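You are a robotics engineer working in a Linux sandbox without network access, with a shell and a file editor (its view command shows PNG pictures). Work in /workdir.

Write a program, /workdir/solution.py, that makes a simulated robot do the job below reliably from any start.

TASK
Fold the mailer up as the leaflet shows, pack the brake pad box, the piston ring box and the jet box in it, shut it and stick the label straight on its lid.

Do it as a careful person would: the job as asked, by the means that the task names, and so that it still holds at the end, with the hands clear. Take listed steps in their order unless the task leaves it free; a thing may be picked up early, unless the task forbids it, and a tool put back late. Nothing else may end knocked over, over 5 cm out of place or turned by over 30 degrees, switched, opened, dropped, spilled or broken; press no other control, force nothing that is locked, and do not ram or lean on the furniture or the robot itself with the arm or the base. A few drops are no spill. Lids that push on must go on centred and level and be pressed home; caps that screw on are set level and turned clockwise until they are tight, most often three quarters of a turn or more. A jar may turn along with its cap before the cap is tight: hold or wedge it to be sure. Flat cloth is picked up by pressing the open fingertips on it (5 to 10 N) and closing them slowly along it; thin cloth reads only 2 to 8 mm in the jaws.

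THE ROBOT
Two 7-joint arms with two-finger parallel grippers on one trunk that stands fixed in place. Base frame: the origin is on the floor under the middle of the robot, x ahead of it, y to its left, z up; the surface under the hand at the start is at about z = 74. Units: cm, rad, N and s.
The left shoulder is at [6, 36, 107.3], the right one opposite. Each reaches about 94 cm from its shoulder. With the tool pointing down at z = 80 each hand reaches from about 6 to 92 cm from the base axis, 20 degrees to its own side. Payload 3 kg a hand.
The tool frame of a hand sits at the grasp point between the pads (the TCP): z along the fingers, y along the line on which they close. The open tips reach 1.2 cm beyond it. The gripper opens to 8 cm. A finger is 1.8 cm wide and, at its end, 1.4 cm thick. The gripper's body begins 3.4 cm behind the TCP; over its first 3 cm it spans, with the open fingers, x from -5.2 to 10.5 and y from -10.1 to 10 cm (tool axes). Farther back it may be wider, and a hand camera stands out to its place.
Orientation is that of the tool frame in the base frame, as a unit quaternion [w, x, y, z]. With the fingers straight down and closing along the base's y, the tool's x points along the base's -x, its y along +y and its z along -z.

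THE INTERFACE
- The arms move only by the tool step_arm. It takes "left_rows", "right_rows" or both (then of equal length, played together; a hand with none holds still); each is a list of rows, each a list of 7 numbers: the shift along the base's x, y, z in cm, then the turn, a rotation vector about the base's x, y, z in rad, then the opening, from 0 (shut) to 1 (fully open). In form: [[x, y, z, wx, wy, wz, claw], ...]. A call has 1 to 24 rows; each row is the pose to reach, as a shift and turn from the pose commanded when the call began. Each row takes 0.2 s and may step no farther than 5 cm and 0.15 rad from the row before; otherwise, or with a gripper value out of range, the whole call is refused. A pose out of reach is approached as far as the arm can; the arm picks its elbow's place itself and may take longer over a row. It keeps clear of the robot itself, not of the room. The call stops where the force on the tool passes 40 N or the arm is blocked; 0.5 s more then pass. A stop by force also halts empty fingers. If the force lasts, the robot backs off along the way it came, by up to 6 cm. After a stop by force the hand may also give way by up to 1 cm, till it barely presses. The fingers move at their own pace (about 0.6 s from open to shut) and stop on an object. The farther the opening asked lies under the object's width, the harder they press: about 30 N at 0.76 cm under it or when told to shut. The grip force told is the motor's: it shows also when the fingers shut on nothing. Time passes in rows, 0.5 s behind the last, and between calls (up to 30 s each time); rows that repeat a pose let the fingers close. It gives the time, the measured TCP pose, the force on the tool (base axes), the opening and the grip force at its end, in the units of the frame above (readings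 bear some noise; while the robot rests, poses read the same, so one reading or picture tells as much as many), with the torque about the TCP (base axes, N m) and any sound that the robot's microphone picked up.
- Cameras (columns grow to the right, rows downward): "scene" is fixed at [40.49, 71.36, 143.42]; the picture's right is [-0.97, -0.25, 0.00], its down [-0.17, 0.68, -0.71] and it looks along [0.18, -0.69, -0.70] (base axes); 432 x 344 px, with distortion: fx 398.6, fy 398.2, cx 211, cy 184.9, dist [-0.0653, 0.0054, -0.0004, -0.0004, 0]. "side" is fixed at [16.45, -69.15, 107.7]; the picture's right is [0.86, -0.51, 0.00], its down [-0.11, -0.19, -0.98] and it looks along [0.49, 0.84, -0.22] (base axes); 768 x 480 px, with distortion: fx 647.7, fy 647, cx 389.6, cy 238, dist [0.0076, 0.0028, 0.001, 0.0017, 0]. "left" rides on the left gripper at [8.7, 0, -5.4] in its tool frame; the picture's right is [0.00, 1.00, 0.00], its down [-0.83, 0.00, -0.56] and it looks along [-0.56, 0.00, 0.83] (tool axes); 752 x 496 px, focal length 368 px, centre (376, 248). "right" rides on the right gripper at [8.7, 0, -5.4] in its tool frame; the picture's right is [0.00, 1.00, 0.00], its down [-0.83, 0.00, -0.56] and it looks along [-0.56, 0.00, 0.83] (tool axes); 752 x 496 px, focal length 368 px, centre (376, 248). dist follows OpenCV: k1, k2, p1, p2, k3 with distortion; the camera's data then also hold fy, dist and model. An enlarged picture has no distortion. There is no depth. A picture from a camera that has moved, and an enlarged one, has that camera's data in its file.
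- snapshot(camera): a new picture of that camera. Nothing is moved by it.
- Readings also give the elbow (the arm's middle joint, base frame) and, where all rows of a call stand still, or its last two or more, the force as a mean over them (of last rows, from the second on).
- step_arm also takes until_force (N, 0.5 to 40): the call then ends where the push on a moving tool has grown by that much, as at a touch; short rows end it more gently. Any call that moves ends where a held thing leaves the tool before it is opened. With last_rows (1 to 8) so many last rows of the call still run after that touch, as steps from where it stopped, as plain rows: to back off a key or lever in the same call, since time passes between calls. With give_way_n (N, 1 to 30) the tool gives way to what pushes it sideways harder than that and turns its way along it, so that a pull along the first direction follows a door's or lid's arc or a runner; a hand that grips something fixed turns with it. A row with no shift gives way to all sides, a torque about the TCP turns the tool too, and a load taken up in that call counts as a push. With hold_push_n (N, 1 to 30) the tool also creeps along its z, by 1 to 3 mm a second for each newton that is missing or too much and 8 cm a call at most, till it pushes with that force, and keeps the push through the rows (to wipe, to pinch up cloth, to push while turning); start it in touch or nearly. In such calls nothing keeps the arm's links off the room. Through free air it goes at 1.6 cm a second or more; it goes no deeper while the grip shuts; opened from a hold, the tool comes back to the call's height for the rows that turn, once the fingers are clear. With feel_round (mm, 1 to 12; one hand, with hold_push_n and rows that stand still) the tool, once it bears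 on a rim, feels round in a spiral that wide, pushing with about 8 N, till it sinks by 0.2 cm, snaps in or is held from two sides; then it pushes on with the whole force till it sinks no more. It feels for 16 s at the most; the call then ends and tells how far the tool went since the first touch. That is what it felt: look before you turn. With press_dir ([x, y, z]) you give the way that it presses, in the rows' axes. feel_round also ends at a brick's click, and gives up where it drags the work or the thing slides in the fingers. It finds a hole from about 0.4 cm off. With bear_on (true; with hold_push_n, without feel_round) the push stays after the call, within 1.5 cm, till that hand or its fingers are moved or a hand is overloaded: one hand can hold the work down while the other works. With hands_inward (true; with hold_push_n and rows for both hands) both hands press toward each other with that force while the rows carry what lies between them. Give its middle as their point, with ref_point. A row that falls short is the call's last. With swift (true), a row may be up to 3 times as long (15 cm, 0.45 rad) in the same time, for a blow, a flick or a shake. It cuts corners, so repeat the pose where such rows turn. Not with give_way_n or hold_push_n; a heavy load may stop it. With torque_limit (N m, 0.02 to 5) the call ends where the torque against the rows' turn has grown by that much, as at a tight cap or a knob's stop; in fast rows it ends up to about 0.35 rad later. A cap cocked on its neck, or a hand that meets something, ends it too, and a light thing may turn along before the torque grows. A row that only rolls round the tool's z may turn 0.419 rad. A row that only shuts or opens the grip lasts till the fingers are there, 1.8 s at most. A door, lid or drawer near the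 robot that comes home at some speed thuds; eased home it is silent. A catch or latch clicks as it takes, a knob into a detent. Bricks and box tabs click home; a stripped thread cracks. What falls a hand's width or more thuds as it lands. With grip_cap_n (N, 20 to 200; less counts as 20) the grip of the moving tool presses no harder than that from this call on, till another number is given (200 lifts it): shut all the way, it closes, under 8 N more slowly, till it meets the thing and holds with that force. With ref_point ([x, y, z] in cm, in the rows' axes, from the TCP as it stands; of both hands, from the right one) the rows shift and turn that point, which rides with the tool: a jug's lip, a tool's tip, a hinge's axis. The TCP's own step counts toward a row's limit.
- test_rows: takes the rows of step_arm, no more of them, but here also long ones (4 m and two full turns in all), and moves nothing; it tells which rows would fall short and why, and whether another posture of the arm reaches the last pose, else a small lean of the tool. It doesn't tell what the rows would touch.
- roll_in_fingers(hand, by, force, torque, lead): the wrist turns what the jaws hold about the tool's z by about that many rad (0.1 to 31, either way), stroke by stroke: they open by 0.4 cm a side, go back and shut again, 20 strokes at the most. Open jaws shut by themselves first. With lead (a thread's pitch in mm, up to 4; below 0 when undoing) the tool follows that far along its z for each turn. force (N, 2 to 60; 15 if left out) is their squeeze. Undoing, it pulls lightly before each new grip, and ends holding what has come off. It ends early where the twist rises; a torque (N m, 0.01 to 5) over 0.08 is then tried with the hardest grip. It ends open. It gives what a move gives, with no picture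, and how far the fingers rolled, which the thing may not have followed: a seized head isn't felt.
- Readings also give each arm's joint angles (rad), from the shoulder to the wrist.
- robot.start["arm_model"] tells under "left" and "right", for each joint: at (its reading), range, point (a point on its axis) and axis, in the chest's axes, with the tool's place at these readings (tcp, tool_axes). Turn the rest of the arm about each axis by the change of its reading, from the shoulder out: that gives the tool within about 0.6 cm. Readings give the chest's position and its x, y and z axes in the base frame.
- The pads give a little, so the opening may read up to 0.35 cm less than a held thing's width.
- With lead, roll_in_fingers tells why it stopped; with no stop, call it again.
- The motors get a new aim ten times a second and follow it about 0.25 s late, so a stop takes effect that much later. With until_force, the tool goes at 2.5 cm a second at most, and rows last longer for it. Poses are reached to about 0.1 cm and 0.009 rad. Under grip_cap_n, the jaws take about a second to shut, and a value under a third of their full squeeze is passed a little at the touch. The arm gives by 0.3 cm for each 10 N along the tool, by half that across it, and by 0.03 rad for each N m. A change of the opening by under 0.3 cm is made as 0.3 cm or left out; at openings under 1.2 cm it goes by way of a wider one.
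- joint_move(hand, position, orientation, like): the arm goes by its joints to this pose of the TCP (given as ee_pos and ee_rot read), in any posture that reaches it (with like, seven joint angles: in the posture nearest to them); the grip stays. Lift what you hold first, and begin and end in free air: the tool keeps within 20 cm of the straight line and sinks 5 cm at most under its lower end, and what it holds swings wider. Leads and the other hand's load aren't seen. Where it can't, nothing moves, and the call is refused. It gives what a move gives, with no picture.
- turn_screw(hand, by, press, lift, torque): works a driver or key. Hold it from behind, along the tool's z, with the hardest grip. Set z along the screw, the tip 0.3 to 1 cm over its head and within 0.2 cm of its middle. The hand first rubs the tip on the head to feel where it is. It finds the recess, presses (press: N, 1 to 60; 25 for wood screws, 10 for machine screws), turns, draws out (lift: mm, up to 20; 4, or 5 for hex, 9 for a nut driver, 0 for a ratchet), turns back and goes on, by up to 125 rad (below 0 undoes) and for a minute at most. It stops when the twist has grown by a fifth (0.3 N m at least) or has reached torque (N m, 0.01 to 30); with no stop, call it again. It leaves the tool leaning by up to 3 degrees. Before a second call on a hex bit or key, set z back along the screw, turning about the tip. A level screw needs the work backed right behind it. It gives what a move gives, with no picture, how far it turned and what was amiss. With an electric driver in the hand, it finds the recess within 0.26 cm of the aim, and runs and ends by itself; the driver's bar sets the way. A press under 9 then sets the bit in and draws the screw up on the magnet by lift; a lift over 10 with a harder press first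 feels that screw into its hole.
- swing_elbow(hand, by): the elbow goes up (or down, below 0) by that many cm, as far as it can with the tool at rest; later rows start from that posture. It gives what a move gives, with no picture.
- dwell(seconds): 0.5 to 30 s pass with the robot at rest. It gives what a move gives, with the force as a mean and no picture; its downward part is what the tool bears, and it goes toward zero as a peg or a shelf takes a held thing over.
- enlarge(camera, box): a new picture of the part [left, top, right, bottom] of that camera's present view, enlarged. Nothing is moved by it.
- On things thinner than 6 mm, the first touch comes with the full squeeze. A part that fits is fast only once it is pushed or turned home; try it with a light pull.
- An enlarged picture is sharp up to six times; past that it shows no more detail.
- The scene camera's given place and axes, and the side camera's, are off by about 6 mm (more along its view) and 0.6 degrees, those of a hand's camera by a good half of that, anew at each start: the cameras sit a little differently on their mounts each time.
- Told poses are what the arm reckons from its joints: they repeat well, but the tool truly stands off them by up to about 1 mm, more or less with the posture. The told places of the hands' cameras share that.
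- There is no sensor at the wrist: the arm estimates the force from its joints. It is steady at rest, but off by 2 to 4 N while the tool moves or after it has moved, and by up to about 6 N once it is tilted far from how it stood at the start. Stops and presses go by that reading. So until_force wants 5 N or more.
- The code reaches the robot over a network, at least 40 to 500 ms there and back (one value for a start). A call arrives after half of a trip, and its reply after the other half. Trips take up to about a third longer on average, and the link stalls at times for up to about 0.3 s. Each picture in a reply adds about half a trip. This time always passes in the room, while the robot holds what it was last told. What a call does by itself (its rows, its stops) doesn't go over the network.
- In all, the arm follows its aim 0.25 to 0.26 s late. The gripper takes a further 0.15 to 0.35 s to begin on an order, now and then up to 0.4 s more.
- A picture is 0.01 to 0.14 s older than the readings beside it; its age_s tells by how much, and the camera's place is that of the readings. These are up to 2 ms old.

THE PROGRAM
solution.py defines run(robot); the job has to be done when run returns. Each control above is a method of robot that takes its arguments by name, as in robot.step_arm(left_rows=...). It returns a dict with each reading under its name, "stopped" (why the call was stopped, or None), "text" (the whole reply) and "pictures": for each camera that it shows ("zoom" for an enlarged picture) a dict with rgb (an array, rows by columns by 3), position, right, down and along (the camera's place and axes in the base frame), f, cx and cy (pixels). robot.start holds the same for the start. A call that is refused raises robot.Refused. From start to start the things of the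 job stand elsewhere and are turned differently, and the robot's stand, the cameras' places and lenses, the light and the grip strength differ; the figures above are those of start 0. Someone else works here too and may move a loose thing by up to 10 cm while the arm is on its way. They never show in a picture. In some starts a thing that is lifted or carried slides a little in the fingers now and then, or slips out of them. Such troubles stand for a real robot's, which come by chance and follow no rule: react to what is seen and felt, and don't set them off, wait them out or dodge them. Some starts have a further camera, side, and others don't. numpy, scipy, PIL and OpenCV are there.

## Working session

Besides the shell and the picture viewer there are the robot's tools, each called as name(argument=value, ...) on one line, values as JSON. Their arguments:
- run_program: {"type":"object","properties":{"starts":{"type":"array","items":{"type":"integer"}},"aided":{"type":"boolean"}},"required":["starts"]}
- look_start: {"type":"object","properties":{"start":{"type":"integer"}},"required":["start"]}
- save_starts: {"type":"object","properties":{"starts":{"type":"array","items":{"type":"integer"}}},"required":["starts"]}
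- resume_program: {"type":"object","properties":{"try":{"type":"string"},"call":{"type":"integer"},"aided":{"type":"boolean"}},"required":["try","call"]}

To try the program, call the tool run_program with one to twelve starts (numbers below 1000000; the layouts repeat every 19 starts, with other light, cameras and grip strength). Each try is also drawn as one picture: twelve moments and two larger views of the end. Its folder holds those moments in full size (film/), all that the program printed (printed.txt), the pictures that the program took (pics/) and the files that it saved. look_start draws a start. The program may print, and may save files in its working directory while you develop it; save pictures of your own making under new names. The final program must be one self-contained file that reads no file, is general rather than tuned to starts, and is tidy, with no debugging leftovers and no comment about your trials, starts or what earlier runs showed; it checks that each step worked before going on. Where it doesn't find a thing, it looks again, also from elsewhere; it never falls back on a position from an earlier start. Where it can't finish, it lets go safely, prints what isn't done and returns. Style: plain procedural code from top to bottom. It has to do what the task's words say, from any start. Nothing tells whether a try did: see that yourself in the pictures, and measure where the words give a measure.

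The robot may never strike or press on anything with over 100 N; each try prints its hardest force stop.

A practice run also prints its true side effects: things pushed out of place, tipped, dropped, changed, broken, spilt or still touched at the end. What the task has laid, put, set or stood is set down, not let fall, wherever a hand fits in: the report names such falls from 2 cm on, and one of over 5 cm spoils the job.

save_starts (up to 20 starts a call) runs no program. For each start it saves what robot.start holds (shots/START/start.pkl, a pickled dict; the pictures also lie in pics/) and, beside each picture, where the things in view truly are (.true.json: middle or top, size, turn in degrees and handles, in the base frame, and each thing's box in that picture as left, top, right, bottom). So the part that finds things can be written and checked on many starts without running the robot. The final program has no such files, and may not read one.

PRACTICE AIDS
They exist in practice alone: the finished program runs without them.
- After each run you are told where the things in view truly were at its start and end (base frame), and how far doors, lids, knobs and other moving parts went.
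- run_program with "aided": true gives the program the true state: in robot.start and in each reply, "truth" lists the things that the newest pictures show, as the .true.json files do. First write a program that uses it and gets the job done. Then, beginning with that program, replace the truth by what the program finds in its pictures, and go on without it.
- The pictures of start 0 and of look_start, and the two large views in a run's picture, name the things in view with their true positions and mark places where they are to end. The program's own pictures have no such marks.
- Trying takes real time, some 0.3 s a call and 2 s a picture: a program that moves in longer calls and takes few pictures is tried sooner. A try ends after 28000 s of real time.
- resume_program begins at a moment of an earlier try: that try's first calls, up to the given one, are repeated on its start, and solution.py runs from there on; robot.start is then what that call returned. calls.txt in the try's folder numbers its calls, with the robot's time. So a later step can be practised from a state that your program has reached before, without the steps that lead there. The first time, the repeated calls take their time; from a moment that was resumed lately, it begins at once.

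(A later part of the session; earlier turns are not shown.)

```bash
cd /workdir && wc -l src/*.py && cat build.py && cat runs/073_start5/log.txt | cut -c1-220 | head -60
```

```text
  168 src/a_geom.py
  172 src/b_vision.py
  119 src/b_vision2.py
  159 src/c_motion.py
  541 src/d_fold.py
  238 src/e_pack.py
  156 src/f_shut.py
   81 src/g_label.py
   56 src/x_exp.py
   85 src/z_dev.py
 1775 total
import sys,glob,pickle,base64,zlib
# usage: build.py "stage1;stage2" [try ck] [opts]
ALL='survey;locate_label;drag_to_edge;take_front_wall;crease_back_wall;fold_front_ears;fold_back_ears;raise_side_wall(RIGHT);roll_side_wall(RIGHT);let_go_of_wall(RIGHT);hold_front_wall(RIGHT);release_back_wall(LEFT);slide_back;raise_side_wall(LEFT);roll_side_wall(LEFT);let_go_of_wall(LEFT);make_room;let_go_of_front_wall(RIGHT);pack;move_mailer_in;fold_wings;fold_flap(LEFT);release_wing(RIGHT);lower_lid(LEFT);push_lid_down(LEFT);look_into_mailer(LEFT);go_park(LEFT);locate_label( );take_label;lay_label;press_label;check_label'.split(';')
def expand(t):
    if '..' not in t: return [t]
    a,b=t.split('..'); return ALL[ALL.index(a) if a else 0:ALL.index(b)+1 if b else None]
stages=[x for t in sys.argv[1].split(';') for x in expand(t)]; res=''; opts='{}'
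rest=sys.argv[2:]
if rest and rest[-1].startswith('{'): opts=rest.pop()
if rest:
    raw=open(f'runs/{rest[0]}/ck_{rest[1]}.pkl','rb').read(); res=base64.b64encode(zlib.compress(raw)).decode(); print('resume',rest[0],'call',pickle.loads(raw)['n'])
src=''.join(open(f).read() for f in sorted(glob.glob('src/[a-x]_*.py')))+open('src/z_dev.py').read()
src+=f'\nSTAGES={stages!r}\nRESUME={res!r}\nOPTS={opts}\n'
compile(src,'solution.py','exec'); open('solution.py','w').write(src)
[405] flap 110: B=90 Lw=98 Ri=91 Rw=172 Rt=89 flap=109 M=[ 0.1  0.2  0.1 -1.8  0. ] | L[3 1 5] 5.20 R[-1  2 -1] 0.55
[411] wing set: B=90 Lw=98 Lt=89 Ri=91 Rw=103 Rt=89 flap=109 M=[ 0.2  0.2  0.1 -1.8  0. ] | L[2 1 3] 5.20 R[0 1 2] 8.00
[416] wall held: Lw=98 Ri=91 Rw=103 Rt=89 flap=107 M=[ 0.2  0.2  0.1 -1.8  0. ] | L[1 1 3] 5.20 R[-4  1  9] 4.46
[419] lid 50: Lw=98 lid=50 Ri=91 Rw=103 Rt=89 flap=114 M=[ 0.2  0.2  0.1 -0.8  0. ] | L[-3  2  8] 4.32 R[-2  1 10] 4.49
[423] lid 66: Lw=98 lid=68 Ri=91 Rw=103 Rt=89 flap=106 M=[0.8 0.3 0.1 0.2 0. ] | L[-2  3  3] 4.46 R[-2  1  9] 4.51
[430] lid down: F=89 Lw=98 lid=92 Ri=91 Rw=103 Rt=89 flap=88 M=[ 0.9  0.3  0.1 -0.8  0. ] | L[-3  3 10] 6.21 R[-1  1  0] 8.00 z=7.04
[434] lid free: F=89 Lw=98 Lt=89 lid=92 Ri=91 Rw=103 Rt=89 flap=88 M=[ 0.9  0.3  0.1 -0.8  0. ] | L[1 0 0] 6.26 R[0 0 1] 8.00
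DONE 436
```

```bash
cd /workdir && cat src/f_shut.py
```

```text
# ---------------------------------------------------------------- shutting

LID_AT = 6.4
WING_DRIFT = 0.4  # Folding the wings pushes the mailer back by this much.


def move_mailer_in():
    """Slide the packed mailer to where both arms can work on its lid, well away from the feeder."""
    x, y, z = job["box"][:3, 3]
    place = upright(max(x, 46), max(y, job["label"][1, 3] + 30, -2), z, yaw_of(job["edge"]))
    if np.linalg.norm(place[:2, 3] - (x, y)) > 2.5:
        hold_front_wall(RIGHT)
        slide_mailer(RIGHT, shift(x - place[0, 3], 0, 0) @ place)
        note("slid y", pic=False)
        slide_mailer(RIGHT, place)
        let_go_of_front_wall(RIGHT)
        look_into_mailer(LEFT)
        go_park(LEFT)


def hold_flap(hand):
    """Pinch the tuck flap from above, near the wing that the other hand is going to fold."""
    grip = in_box(tool((LID_AT, -4 * hand, 21.7 + TIP), -Z, hand * Y))
    go({hand: [park(hand), (shift(0, 0, 7) @ grip, 6)]})
    go({hand: grip}, step=1.0)
    go({hand: [(None, 1.3)] * 3})
    pinch(hand, 1, "the tuck flap")


def let_go_of_flap(hand):
    go({hand: [(None, 1.5), (None, 5), (None, 5), shift(0, 0, 8) @ aim[hand]]}, step=1.5)


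def beside_lid(hand, front, rear, y):
    """A hand that comes in level from its side, with its pads at these places along the mailer."""
    return in_box(tool(((front + rear) / 2, y * hand, 13.6), (0, -hand * cos(8), -sin(8)), Z) @ shift(0, 0, -TIP)), rear - front


def wing_way(hand):
    """One finger leads the wing round its crease while the other stays behind the lid."""
    way = []
    for angle in range(0, 161, 5):
        radius = np.interp(angle, (60, 130), (4.2, 2.9))
        front = LID_AT - radius * sin(angle) + 0.15 * cos(angle) + FINGER * np.clip((100 - angle) / 25, 0, 1)
        rear = max(front + 1.3, LID_AT + np.interp(angle, (110, 150), (1.4, 0.2)))
        way.append(beside_lid(hand, front, rear, WING_Y + radius * cos(angle) + 0.15 * sin(angle)))
    return way


def fold_wing(hand):
    outside, behind = (beside_lid(hand, 9.0, 10.3, y) for y in (18, 12.9))
    go({hand: [park(hand), (shift(*(4 * hand * job["box"][:3, 1] + 6 * Z)) @ outside[0], 1.3), outside]})
    go({hand: behind}, step=2)
    way = wing_way(hand)
    go({hand: way[:19]}, step=0.5)
    go({hand: way[19:]}, step=0.25)


def release_wing(hand):
    go({hand: wing_way(hand)[:17:-1]}, step=0.4)
    go({hand: shift(*(5 * hand * job["box"][:3, 1])) @ aim[hand]}, step=1.5)
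    go({hand: shift(*(6 * hand * job["box"][:3, 1] + 8 * Z)) @ aim[hand]})
    go_park(hand)
    note("wing set")


def fold_wings():
    """Fold both wings in; the right hand stays on its wing and keeps the lid upright."""
    hold_flap(RIGHT)
    fold_wing(LEFT)
    go({LEFT: beside_lid(LEFT, LID_AT - 1.15, LID_AT + 0.15, 5.3)}, step=0.25)
    wait(8)
    note("wing held")
    release_wing(LEFT)
    let_go_of_flap(RIGHT)
    go_park(RIGHT)
    hold_flap(LEFT)
    fold_wing(RIGHT)
    go({RIGHT: beside_lid(RIGHT, LID_AT - 0.8, LID_AT + 0.5, 6.0)})
    pinch(RIGHT, 2, "a wing")
    let_go_of_flap(LEFT)
    job["box"] = in_box(shift(WING_DRIFT, 0, 0))


def lid_frame(lid):
    """The lid's frame when it has come this far from upright: x runs to the flap's crease, z out of its inner face."""
    return turn(Y, -lid, vec(HALF_DEPTH + 0.1, 0, 7.26)) @ shift(HALF_DEPTH + 0.15, 0, 7.26) @ turn(Y, -89)


def over_flap(hand, lid, flap, room=0.0, radius=4.2):
    """The hand across the flap's crease: one fingertip on the flap, the other this far off the lid."""
    across, along = vec(sin(33), 0, cos(33)), vec(-cos(33), 0, sin(33))
    touch = vec(12 + radius * cos(flap) + 0.15 * sin(flap), -2 * hand, radius * sin(flap) - 0.15 * cos(flap))
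    pad = touch - across * FINGER * np.clip((65 - flap) / 20, 0, 1)
    width = max(1.3, (pad[2] + 0.15 + room) / cos(33))
    return in_box(lid_frame(lid) @ tool(pad - across * width / 2, along, hand * Y) @ shift(0, 0, -TIP)), width


def fold_flap(hand):
    behind = shift(*(1.5 * job["box"][:3, 0])) @ over_flap(hand, 0, 0)[0]
    go({hand: [(shift(0, 0, 7) @ behind, 1.3), behind]})
    go({hand: [over_flap(hand, 0, flap, 1.5) for flap in range(0, 91, 5)]}, step=0.4)
    go({hand: [over_flap(hand, 0, flap, room) for flap, room in ((96, 1.5), (102, 1.2), (108, 0.8), (110, 0.4), (110, 0.2), (110, 0.2))]}, step=0.3)
    note("flap 110")


def hold_side_wall(hand):
    """Press on the outer edge of a side wall's top, leaning out of the lid's way."""
    spot = in_box(tool((-0.5, 10.05 * hand, RIM - 0.1), (0, -hand * sin(40), -cos(40)), hand * Y)) @ shift(0, 0, -TIP)
    go({hand: [(shift(*(6 * hand * job["box"][:3, 1] + 10 * Z)) @ spot, 4.5), shift(*(1.5 * hand * job["box"][:3, 1] + 3 * Z)) @ spot]})
    press_down(hand, spot, 10)
    note("wall held", at=(0, 0, 11), r=16)


def lower_lid(hand):
    """Lead the flap in behind the front wall; where it lands on that wall, lift it and push it farther in."""
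    hold_side_wall(-hand)
    go({hand: [over_flap(hand, lid, 117, -0.2) for lid in range(2, 51, 2)]}, step=0.4)
    note("lid 50", at=(0, 0, 11), r=16)
    for _ in range(4):
        if move({hand: [over_flap(hand, lid, 117, -0.2) for lid in range(52, 67, 2)]}, step=0.4, until_force=10):
            note("lid 66", at=(0, 0, 11), r=16)
            leave(-hand, -2 * hand * job["box"][:3, 1] + 3 * Z)
            go({-hand: shift(*(-5 * hand * job["box"][:3, 1] + 8 * Z)) @ aim[-hand]})
            go_park(-hand)
            return
        note("flap touched", at=(0, 0, 11), r=16)
        go({hand: over_flap(hand, 50, 117, -0.2)}, step=0.4)
        job["box"] = in_box(shift(0.3, 0, 0))
        go({hand: over_flap(hand, 50, 117, -0.2)}, step=0.4)
    raise Failed("the tuck flap did not go in")


def on_lid(hand, lid, tilt, width, radius=8.4):
    """The hand with its rear fingertip on the lid and the other out in front of it."""
    tip = apply(lid_frame(lid), (radius, -2 * hand, -CARD / 2))
    return in_box(tool(tip, (sin(tilt), 0, -cos(tilt)), hand * Y) @ shift(0, -hand * width / 2, -TIP)), width


def push_lid_down(hand):
    """Press the lid home; the fingertips then stand lower than the tops of the side walls."""
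    go({hand: [on_lid(hand, 67, 20, 5.0), on_lid(hand, 69, 10, 5.5), on_lid(hand, 72, 0, 6.2)]}, step=0.4, spin=0.05)
    go({hand: [on_lid(hand, lid, 0, 6.2) for lid in range(74, 87, 2)]}, step=0.3)
    for push in (12, 18, 25):
        move({hand: shift(0, 0, -1.5) @ on_lid(hand, 86, 0, 6.2)[0]}, step=0.1, until_force=push)
        height = measured(hand)[2, 3] - TIP - job["box"][2, 3]
        note("lid down", z=height)
        wait(3)
        go({hand: shift(0, 0, 2.5) @ aim[hand]}, step=1)
        if height < RIM:
            go({hand: shift(0, 0, 12) @ aim[hand]})
            note("lid free")
            return
    raise Failed("the lid did not go down")
```

```bash
cd /workdir && cat src/c_motion.py src/z_dev.py src/x_exp.py
```

```text
# ---------------------------------------------------------------- moving

class Failed(Exception):
    """A step could not be finished."""


state = {}
aim, jaws, pins = {}, {}, {}


def measured(hand):
    w, x, y, z = state["reply"][NAME[hand] + "_ee_rot"]
    return pose(state["reply"][NAME[hand] + "_ee_pos"], Rotation.from_quat([x, y, z, w]).as_matrix())


def opening(hand):
    return state["reply"][NAME[hand] + "_opening"]


def force(hand):
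    return np.array(state["reply"][NAME[hand] + "_contact_force"], float)


def begin(robot):
    state.update(robot=robot, reply=robot.dwell(seconds=0.5), sounds="")
    for hand in (LEFT, RIGHT):
        aim[hand], jaws[hand] = measured(hand), min(8.0, opening(hand))


def wait(seconds):
    state["reply"] = state["robot"].dwell(seconds=seconds)
    state["sounds"] += state["reply"]["text"]


def plan_rows(ways, step, spin):
    """Cut the hands' ways, lists of poses or of (pose, jaw width), into equally many short rows."""
    stops = {}
    for hand, way in ways.items():
        stops[hand] = [(aim[hand], jaws[hand])]
        for stop in way if isinstance(way, list) else [way]:
            target, width = stop if isinstance(stop, tuple) else (stop, stops[hand][-1][1])
            stops[hand].append((stops[hand][-1][0] if target is None else target, width))
    longest = max(map(len, stops.values()))
    rows = {hand: [] for hand in ways}
    for i in range(1, longest):
        legs = {hand: (way[min(i, len(way)) - 1], way[min(i, len(way) - 1)]) for hand, way in stops.items()}
        sizes = [4 * np.linalg.norm(difference(between(a[0], b[0], k / 4), between(a[0], b[0], (k + 1) / 4)), axis=1)
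                 / (step, spin) for a, b in legs.values() for k in range(4)]
        count = max(1, int(np.ceil(np.max(sizes) - 1e-6)))
        for hand, (a, b) in legs.items():
            rows[hand] += [(between(a[0], b[0], (k + 1) / count), b[1]) for k in range(count)]
    return rows


def relative_rows(hand, rows):
    return [[*map(float, np.concatenate(difference(aim[hand], target))), float(np.clip(width / 8, 0, 1))]
            for target, width in rows]


def send(rows, **options):
    state["reply"] = state["robot"].step_arm(
        **{NAME[hand] + "_rows": relative_rows(hand, rows[hand]) for hand in rows}, **options)
    state["sounds"] += state["reply"]["text"]
    return state["reply"]["stopped"] or ""


def pushing(hand):
    """The options of a move in which a hand keeps pushing down, and goes on with that afterwards."""
    return {"hold_push_n": pins[hand], "press_dir": [0, 0, -1], "bear_on": True}


def bear_down(hand):
    send({hand: [(aim[hand], jaws[hand])] * 6}, **pushing(hand))


def move(ways, step=4.0, spin=0.13, slack=1.2, carrying=False, **options):
    """Move one hand or both along their ways. False where something stopped them or they fell short."""
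    rows = plan_rows(ways, step, spin)
    done, jolts = 0, 0
    while done < len(next(iter(rows.values()))):
        part = {hand: rows[hand][done:done + min(24, int(2.6 / spin))] for hand in rows}
        stopped = send(part, **options)
        row = re.search(r"row (\d+)", stopped)
        count = min(int(row.group(1)) if row else 24, len(next(iter(part.values()))))
        short = False
        for hand in part:
            aim[hand], jaws[hand] = part[hand][count - 1]
            off, askew = np.linalg.norm(difference(aim[hand], measured(hand)), axis=1)
            if stopped or off > slack or askew > slack / 10:
                aim[hand], short = measured(hand), True
        resting = [hand for hand in pins if stopped and hand not in part]
        for hand in resting:
            aim[hand] = measured(hand)
            bear_down(hand)
        jolts += any(NAME[hand] + " hand" in stopped for hand in resting)
        harmless = "held thing" in stopped and not carrying or any(NAME[hand] + " hand" in stopped for hand in resting)
        if short and (not harmless or jolts > 2):
            return False
        done += count
        if short:
            bridges = plan_rows({hand: part[hand][count - 1] for hand in part}, step, spin)
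            rows = {hand: rows[hand][:done] + bridges[hand] + rows[hand][done:] for hand in rows}
    return True


def go(ways, **options):
    if not move(ways, **options):
        raise Failed("a hand could not go its way")


def by_joints(hand, target):
    """Go to a pose in free air by the joints, in the arm's plainest posture with its elbow up."""
    x, y = target[:2, 3] - SHOULDER * (1, hand)
    heading = -hand * np.arctan2(y, x)
    turned = Rotation.from_matrix(target[:3, :3]).as_quat()
    arms("before")
    state["reply"] = state["robot"].joint_move(
        hand=NAME[hand], position=target[:3, 3].tolist(), orientation=np.roll(turned, 1).tolist(),
        like=[heading, -0.5, 0, 2.6, 0, 0.9, heading - hand * attitude(target)[2]])
    aim[hand] = measured(hand)
    arms("by joints")


def park(hand):
    return in_box(tool((-2, 27 * hand, 34), -Z, hand * Y)), 8


def unwind(hand, leeway=1.0):
    """Where an arm's elbow has swung far round on its way, take the free hand aside and bring the elbow back up."""
    if not -1.1 < state["reply"][NAME[hand] + "_joint angles"][2] / leeway < 0.7:
        move({hand: park(hand)})
        by_joints(hand, park(hand)[0])


def go_park(*hands):
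    move({hand: park(hand) for hand in hands})
    for hand in hands:
        unwind(hand, 0.4)


def travel(hand, target, width):
    """Bring a free hand to a pose in the air; where a joint runs into its end, go on by the joints."""
    unwind(hand)
    if move({hand: (target, width)}):
        return
    if state["reply"]["stopped"]:
        raise Failed("a hand met something on its way")
    by_joints(hand, target)
    go({hand: (target, width)})


def set_jaws(hand, width, **options):
    move({hand: [(None, width)] * 2}, **options)


def look(hand):
    return make_view(hand, state["robot"].snapshot(camera=NAME[hand])["pictures"][NAME[hand]])


# ---------------------------------------------------------------- dev only
import pickle, base64, zlib, traceback
np.set_printoptions(precision=1, suppress=True, linewidth=200)
_print = print
def print(*a):
    with open("log.txt", "a") as f: _print(*a, file=f)
    if str(a[0]).startswith(("FAILED", "Not", "DONE")) or DEV.get("loud"): _print(*a)
DEV = {"n": 0, "ims": [], "cams": {}}
ABBR = {"front wall": "F", "back wall": "B", "lid": "lid", "tuck flap": "flap"}
for _s in ("left", "right"):
    for _k, _v in (("front ear", "fe"), ("back ear", "be"), ("outer wall", "o"), ("wall top", "t"), ("inner wall", "i"), ("lid wing", "w")):
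        ABBR[_s + " " + _k] = _s[0].upper() + _v


class Counter:
    def __init__(self, robot): self.r = robot; self.Refused = robot.Refused; self.start = robot.start
    def __getattr__(self, name):
        def call(**kw):
            out = getattr(self.r, name)(**kw); DEV["n"] += 1
            if name in ("step_arm", "joint_move", "swing_elbow"):
                with open("joints.txt", "a") as f:
                    _print(DEV["n"], traceback.extract_stack()[-4].name, *np.round(np.concatenate([out[h + k] for h in ("left", "right") for k in ("_joint angles", "_ee_pos", "_ee_rot")]), 3).tolist(), file=f)
                lines = [l for l in out["text"].split("\n") if l and not l.startswith(("clock", "left_", "right_", "chest", "left joints", "right joints", "truth"))]
                t = " ".join(lines)
                if (out["stopped"] and "until_force" not in kw) or any(w in t for w in ("short", "sound", "heard", "click", "thud")):
                    print("  #%d" % DEV["n"], (out["stopped"] or "")[:70], t.replace(out["stopped"] or "@", "").replace("; the commanded pose is now the measured one", "")[:200])
            return out
        return call


def note(tag, pic=True, at=(0, 0, 7), r=22, **kw):
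    if not DEV.get("notes", True): return
    robot = state["robot"]; name = DEV.get("cam", "side")
    c = DEV["cams"].get(name) or DEV["cams"]["scene"]; name = name if name in DEV["cams"] else "scene"
    p = apply(job["box"], at) - c["position"]; z = p @ c["along"]
    u = vec(c["cx"] + c["f"] * (p @ c["right"]) / z, c["cy"] + c["f"] * (p @ c["down"]) / z); s = r * c["f"] / z
    H, W = c["size"]; b = [max(0, u[0] - s), max(0, u[1] - s * .68), min(W, u[0] + s), min(H, u[1] + s * .68)]
    o = robot.enlarge(camera=name, box=[int(x) for x in b]); tr = o.get("truth", []); DEV["truth"] = {t["name"]: t for t in tr}
    txt = " ".join("%s=%.0f" % (ABBR.get(t["name"][7:], t["name"]), t["now"]) for t in sorted(tr, key=lambda t: t["name"]) if abs(t.get("now", 0)) > 1.5)
    txt = " ".join(w for w in txt.split() if w not in ("Li=98", "Ri=98", "Lo=90", "Ro=90", "Lt=81", "Rt=81", "Lbe=90", "Rbe=90", "Lfe=90", "Rfe=90", "F=90"))
    m = DEV["truth"].get("mailer")
    if m: txt += " M=%s" % np.array([*apply(inverse(job["box"]), m["centre"]), wrap(m["yaw"] + 90 - yaw_of(job["box"]), 180), m["tilt"]])
    if m and DEV.get("boxes"):
        F = upright(*m["centre"][:2], 74, yaw_of(job["box"]) + wrap(m["yaw"] + 90 - yaw_of(job["box"]), 180))
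        txt += " " + " ".join("%s%s" % (k[0], np.round(apply(inverse(F), DEV["truth"][k]["centre"]), 2).tolist()) for k in CARTONS if k in DEV["truth"] and in_mailer(DEV["truth"][k]["centre"]))
    print("[%d] %s: %s | L%s %.2f R%s %.2f" % (DEV["n"], tag, txt, np.round(force(LEFT)).astype(int), opening(LEFT), np.round(force(RIGHT)).astype(int), opening(RIGHT)),
          *["%s=%s" % (k, np.round(v, 2)) for k, v in kw.items()])
    save_ck(str(DEV["n"]))
    if pic:
        im = cv2.resize(np.ascontiguousarray(o["pictures"]["zoom"]["rgb"][:, :, ::-1]), (440, 300), interpolation=cv2.INTER_AREA)
        cv2.putText(im, "%d %s" % (DEV["n"], tag), (4, 16), 0, 0.55, (0, 255, 255), 1, cv2.LINE_AA)
        DEV["ims"].append(im); k = (len(DEV["ims"]) - 1) // 9; I = DEV["ims"][k * 9:]; I = I + [I[0] * 0] * (-len(I) % 3)
        cv2.imwrite("m%d.jpg" % k, np.vstack([np.hstack(I[i:i + 3]) for i in range(0, len(I), 3)]))


def run(robot):
    if RESUME:
        ck = pickle.loads(zlib.decompress(base64.b64decode(RESUME)))
        DEV.update(n=ck["n"], cams=ck["cams"]); begin(Counter(robot))
        job.update(ck["job"]); mount.update(ck["mount"]); aim.update(ck["aim"]); jaws.update(ck["jaws"]); pins.update(ck.get("pins", {}))
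    else:
        for k in ("side", "scene"):
            p = robot.start["pictures"].get(k)
            if p: DEV["cams"][k] = {**{q: np.array(p[q], float) for q in ("position", "right", "down", "along", "f", "cx", "cy")}, "size": p["rgb"].shape[:2]}
        begin(Counter(robot))
    DEV.update(OPTS)
    for name in STAGES:
        try: eval(name if "(" in name else name + "()")
        except (Failed, robot.Refused) as e:
            print("FAILED in", name, e, [f.lineno for f in traceback.extract_tb(e.__traceback__)][2:]); DEV["notes"] = True; note("failed"); return
        save_ck("".join(ch for ch in name.replace(" ", "2") if ch.isalnum() or ch in "_-"))


    print("DONE", DEV["n"])


def save_ck(name):
    pickle.dump(dict(n=DEV["n"], cams=DEV["cams"], job={k: v for k, v in job.items() if k != "survey"}, mount=mount, aim=aim, jaws=jaws, pins=pins), open("ck_%s.pkl" % name, "wb"))


def arms(tag=""):
    r = state["reply"]
    print(tag, *["%s j%s e%s f%s" % (n[0], np.round(r[n + "_joint angles"], 2).tolist(), np.round(r[n + "_elbow"]).astype(int), np.round(r[n + "_contact_force"]).astype(int)) for n in ("left", "right")])


def tab(tag, hand=RIGHT, pic=False):
    n = NAME[hand]
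    if not DEV.get("notes", True): return
    o = state["robot"].enlarge(camera="scene", box=[0, 0, 432, 344]) if not pic else None
    if pic:
        note(tag, at=(0, 8.5 * hand, 1), r=7); T = DEV["truth"]
    else:
        T = {t["name"]: t for t in o.get("truth", [])}; save_ck(str(DEV["n"]))
    a, b, c = (T.get("mailer %s %s" % (n, k), {"now": 0})["now"] for k in ("outer wall", "wall top", "inner wall"))
    y = -7.07 * cos(a) - 0.69 * cos(a + b) - 7.18 * cos(a + b + c); z = 0.15 + 7.07 * sin(a) + 0.69 * sin(a + b) + 7.18 * sin(a + b + c)
    print("[%d] %s o%.1f t%.1f i%.1f tab y%.2f z%.2f | F%s w%.2f z%.2f clicks %d" % (DEV["n"], tag, a, b, c, y, z, np.round(force(hand)).astype(int), opening(hand), measured(hand)[2, 3] - TIP - 74, state["sounds"].count("click")))


def x_wing(hand):
    outside, behind = (beside_lid(hand, 9.0, 10.3, y) for y in (18, 12.9))
    go({hand: [park(hand), (shift(*(4 * hand * job["box"][:3, 1] + 6 * Z)) @ outside[0], 1.3), outside]})
    go({hand: behind}, step=2)
    way = wing_way(hand)
    for k in range(0, 27, 3):
        go({hand: way[k:k + 3]}, step=0.5 if k < 18 else 0.25)
        note("w%d" % (5 * (k + 2)), at=(5, 0, 12), r=18)


def x_ear(hand):
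    go({RIGHT: in_box(tool((1, -24, 18), -Z, -Y))})
    change_pin(RIGHT)
    way = [(in_box(p), width) for p, width in back_ear_way(hand)]
    above = shift(*(4 * hand * job["box"][:3, 1] + 14 * Z)) @ way[0][0]
    go({hand: [(in_box(tool((1, 24 * hand, 18), -Z, hand * Y)), 7), above, shift(0, 0, 3) @ way[0][0]]})
    go({hand: way[:2]}, step=1.0)
    for k in range(2, 29, 3):
        go({hand: way[k:k + 3]}, step=0.6)
        note("e%d" % (5 * (k - 3)), at=(3, 6, 3), r=18)


def x_lower(hand=LEFT, dx=0.0, extra=0.0, radius=4.2, flap=117, room=-0.2, end=66):
    job["box"] = job["box"] @ shift(dx, 0, 0)
    for a in range(2, end, 8):
        go({hand: [(shift(extra * lid / 58, 0, 0) @ p, w) for lid in range(a, a + 8, 2) for p, w in [over_flap(hand, lid, flap, room, radius)]]}, step=0.4)
        note("lid %d" % (a + 6), at=(0, 0, 11), r=14)


def x_low2(hand=LEFT, dx=0.0, radius=4.2, flap=117, room=-0.2):
    keep = job["box"]; job["box"] = keep @ shift(dx, 0, 0)
    go({hand: [over_flap(hand, lid, flap, room, radius) for lid in range(2, 51, 2)]}, step=0.4)
    job["box"] = keep; note("lid 50 dx %.1f" % dx, at=(0, 0, 11), r=14); job["box"] = keep @ shift(dx, 0, 0)
    go({hand: [over_flap(hand, lid, flap, room, radius) for lid in range(52, 59, 2)]}, step=0.4)
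    job["box"] = keep; note("lid 58", at=(0, 0, 11), r=14); job["box"] = keep @ shift(dx, 0, 0)
    go({hand: [over_flap(hand, lid, flap, room, radius) for lid in range(56, 1, -2)]}, step=0.4)
    job["box"] = keep; note("up", at=(0, 0, 11), r=14)


def x_drift():
    job["box"] = in_box(shift(WING_DRIFT, 0, 0))
```

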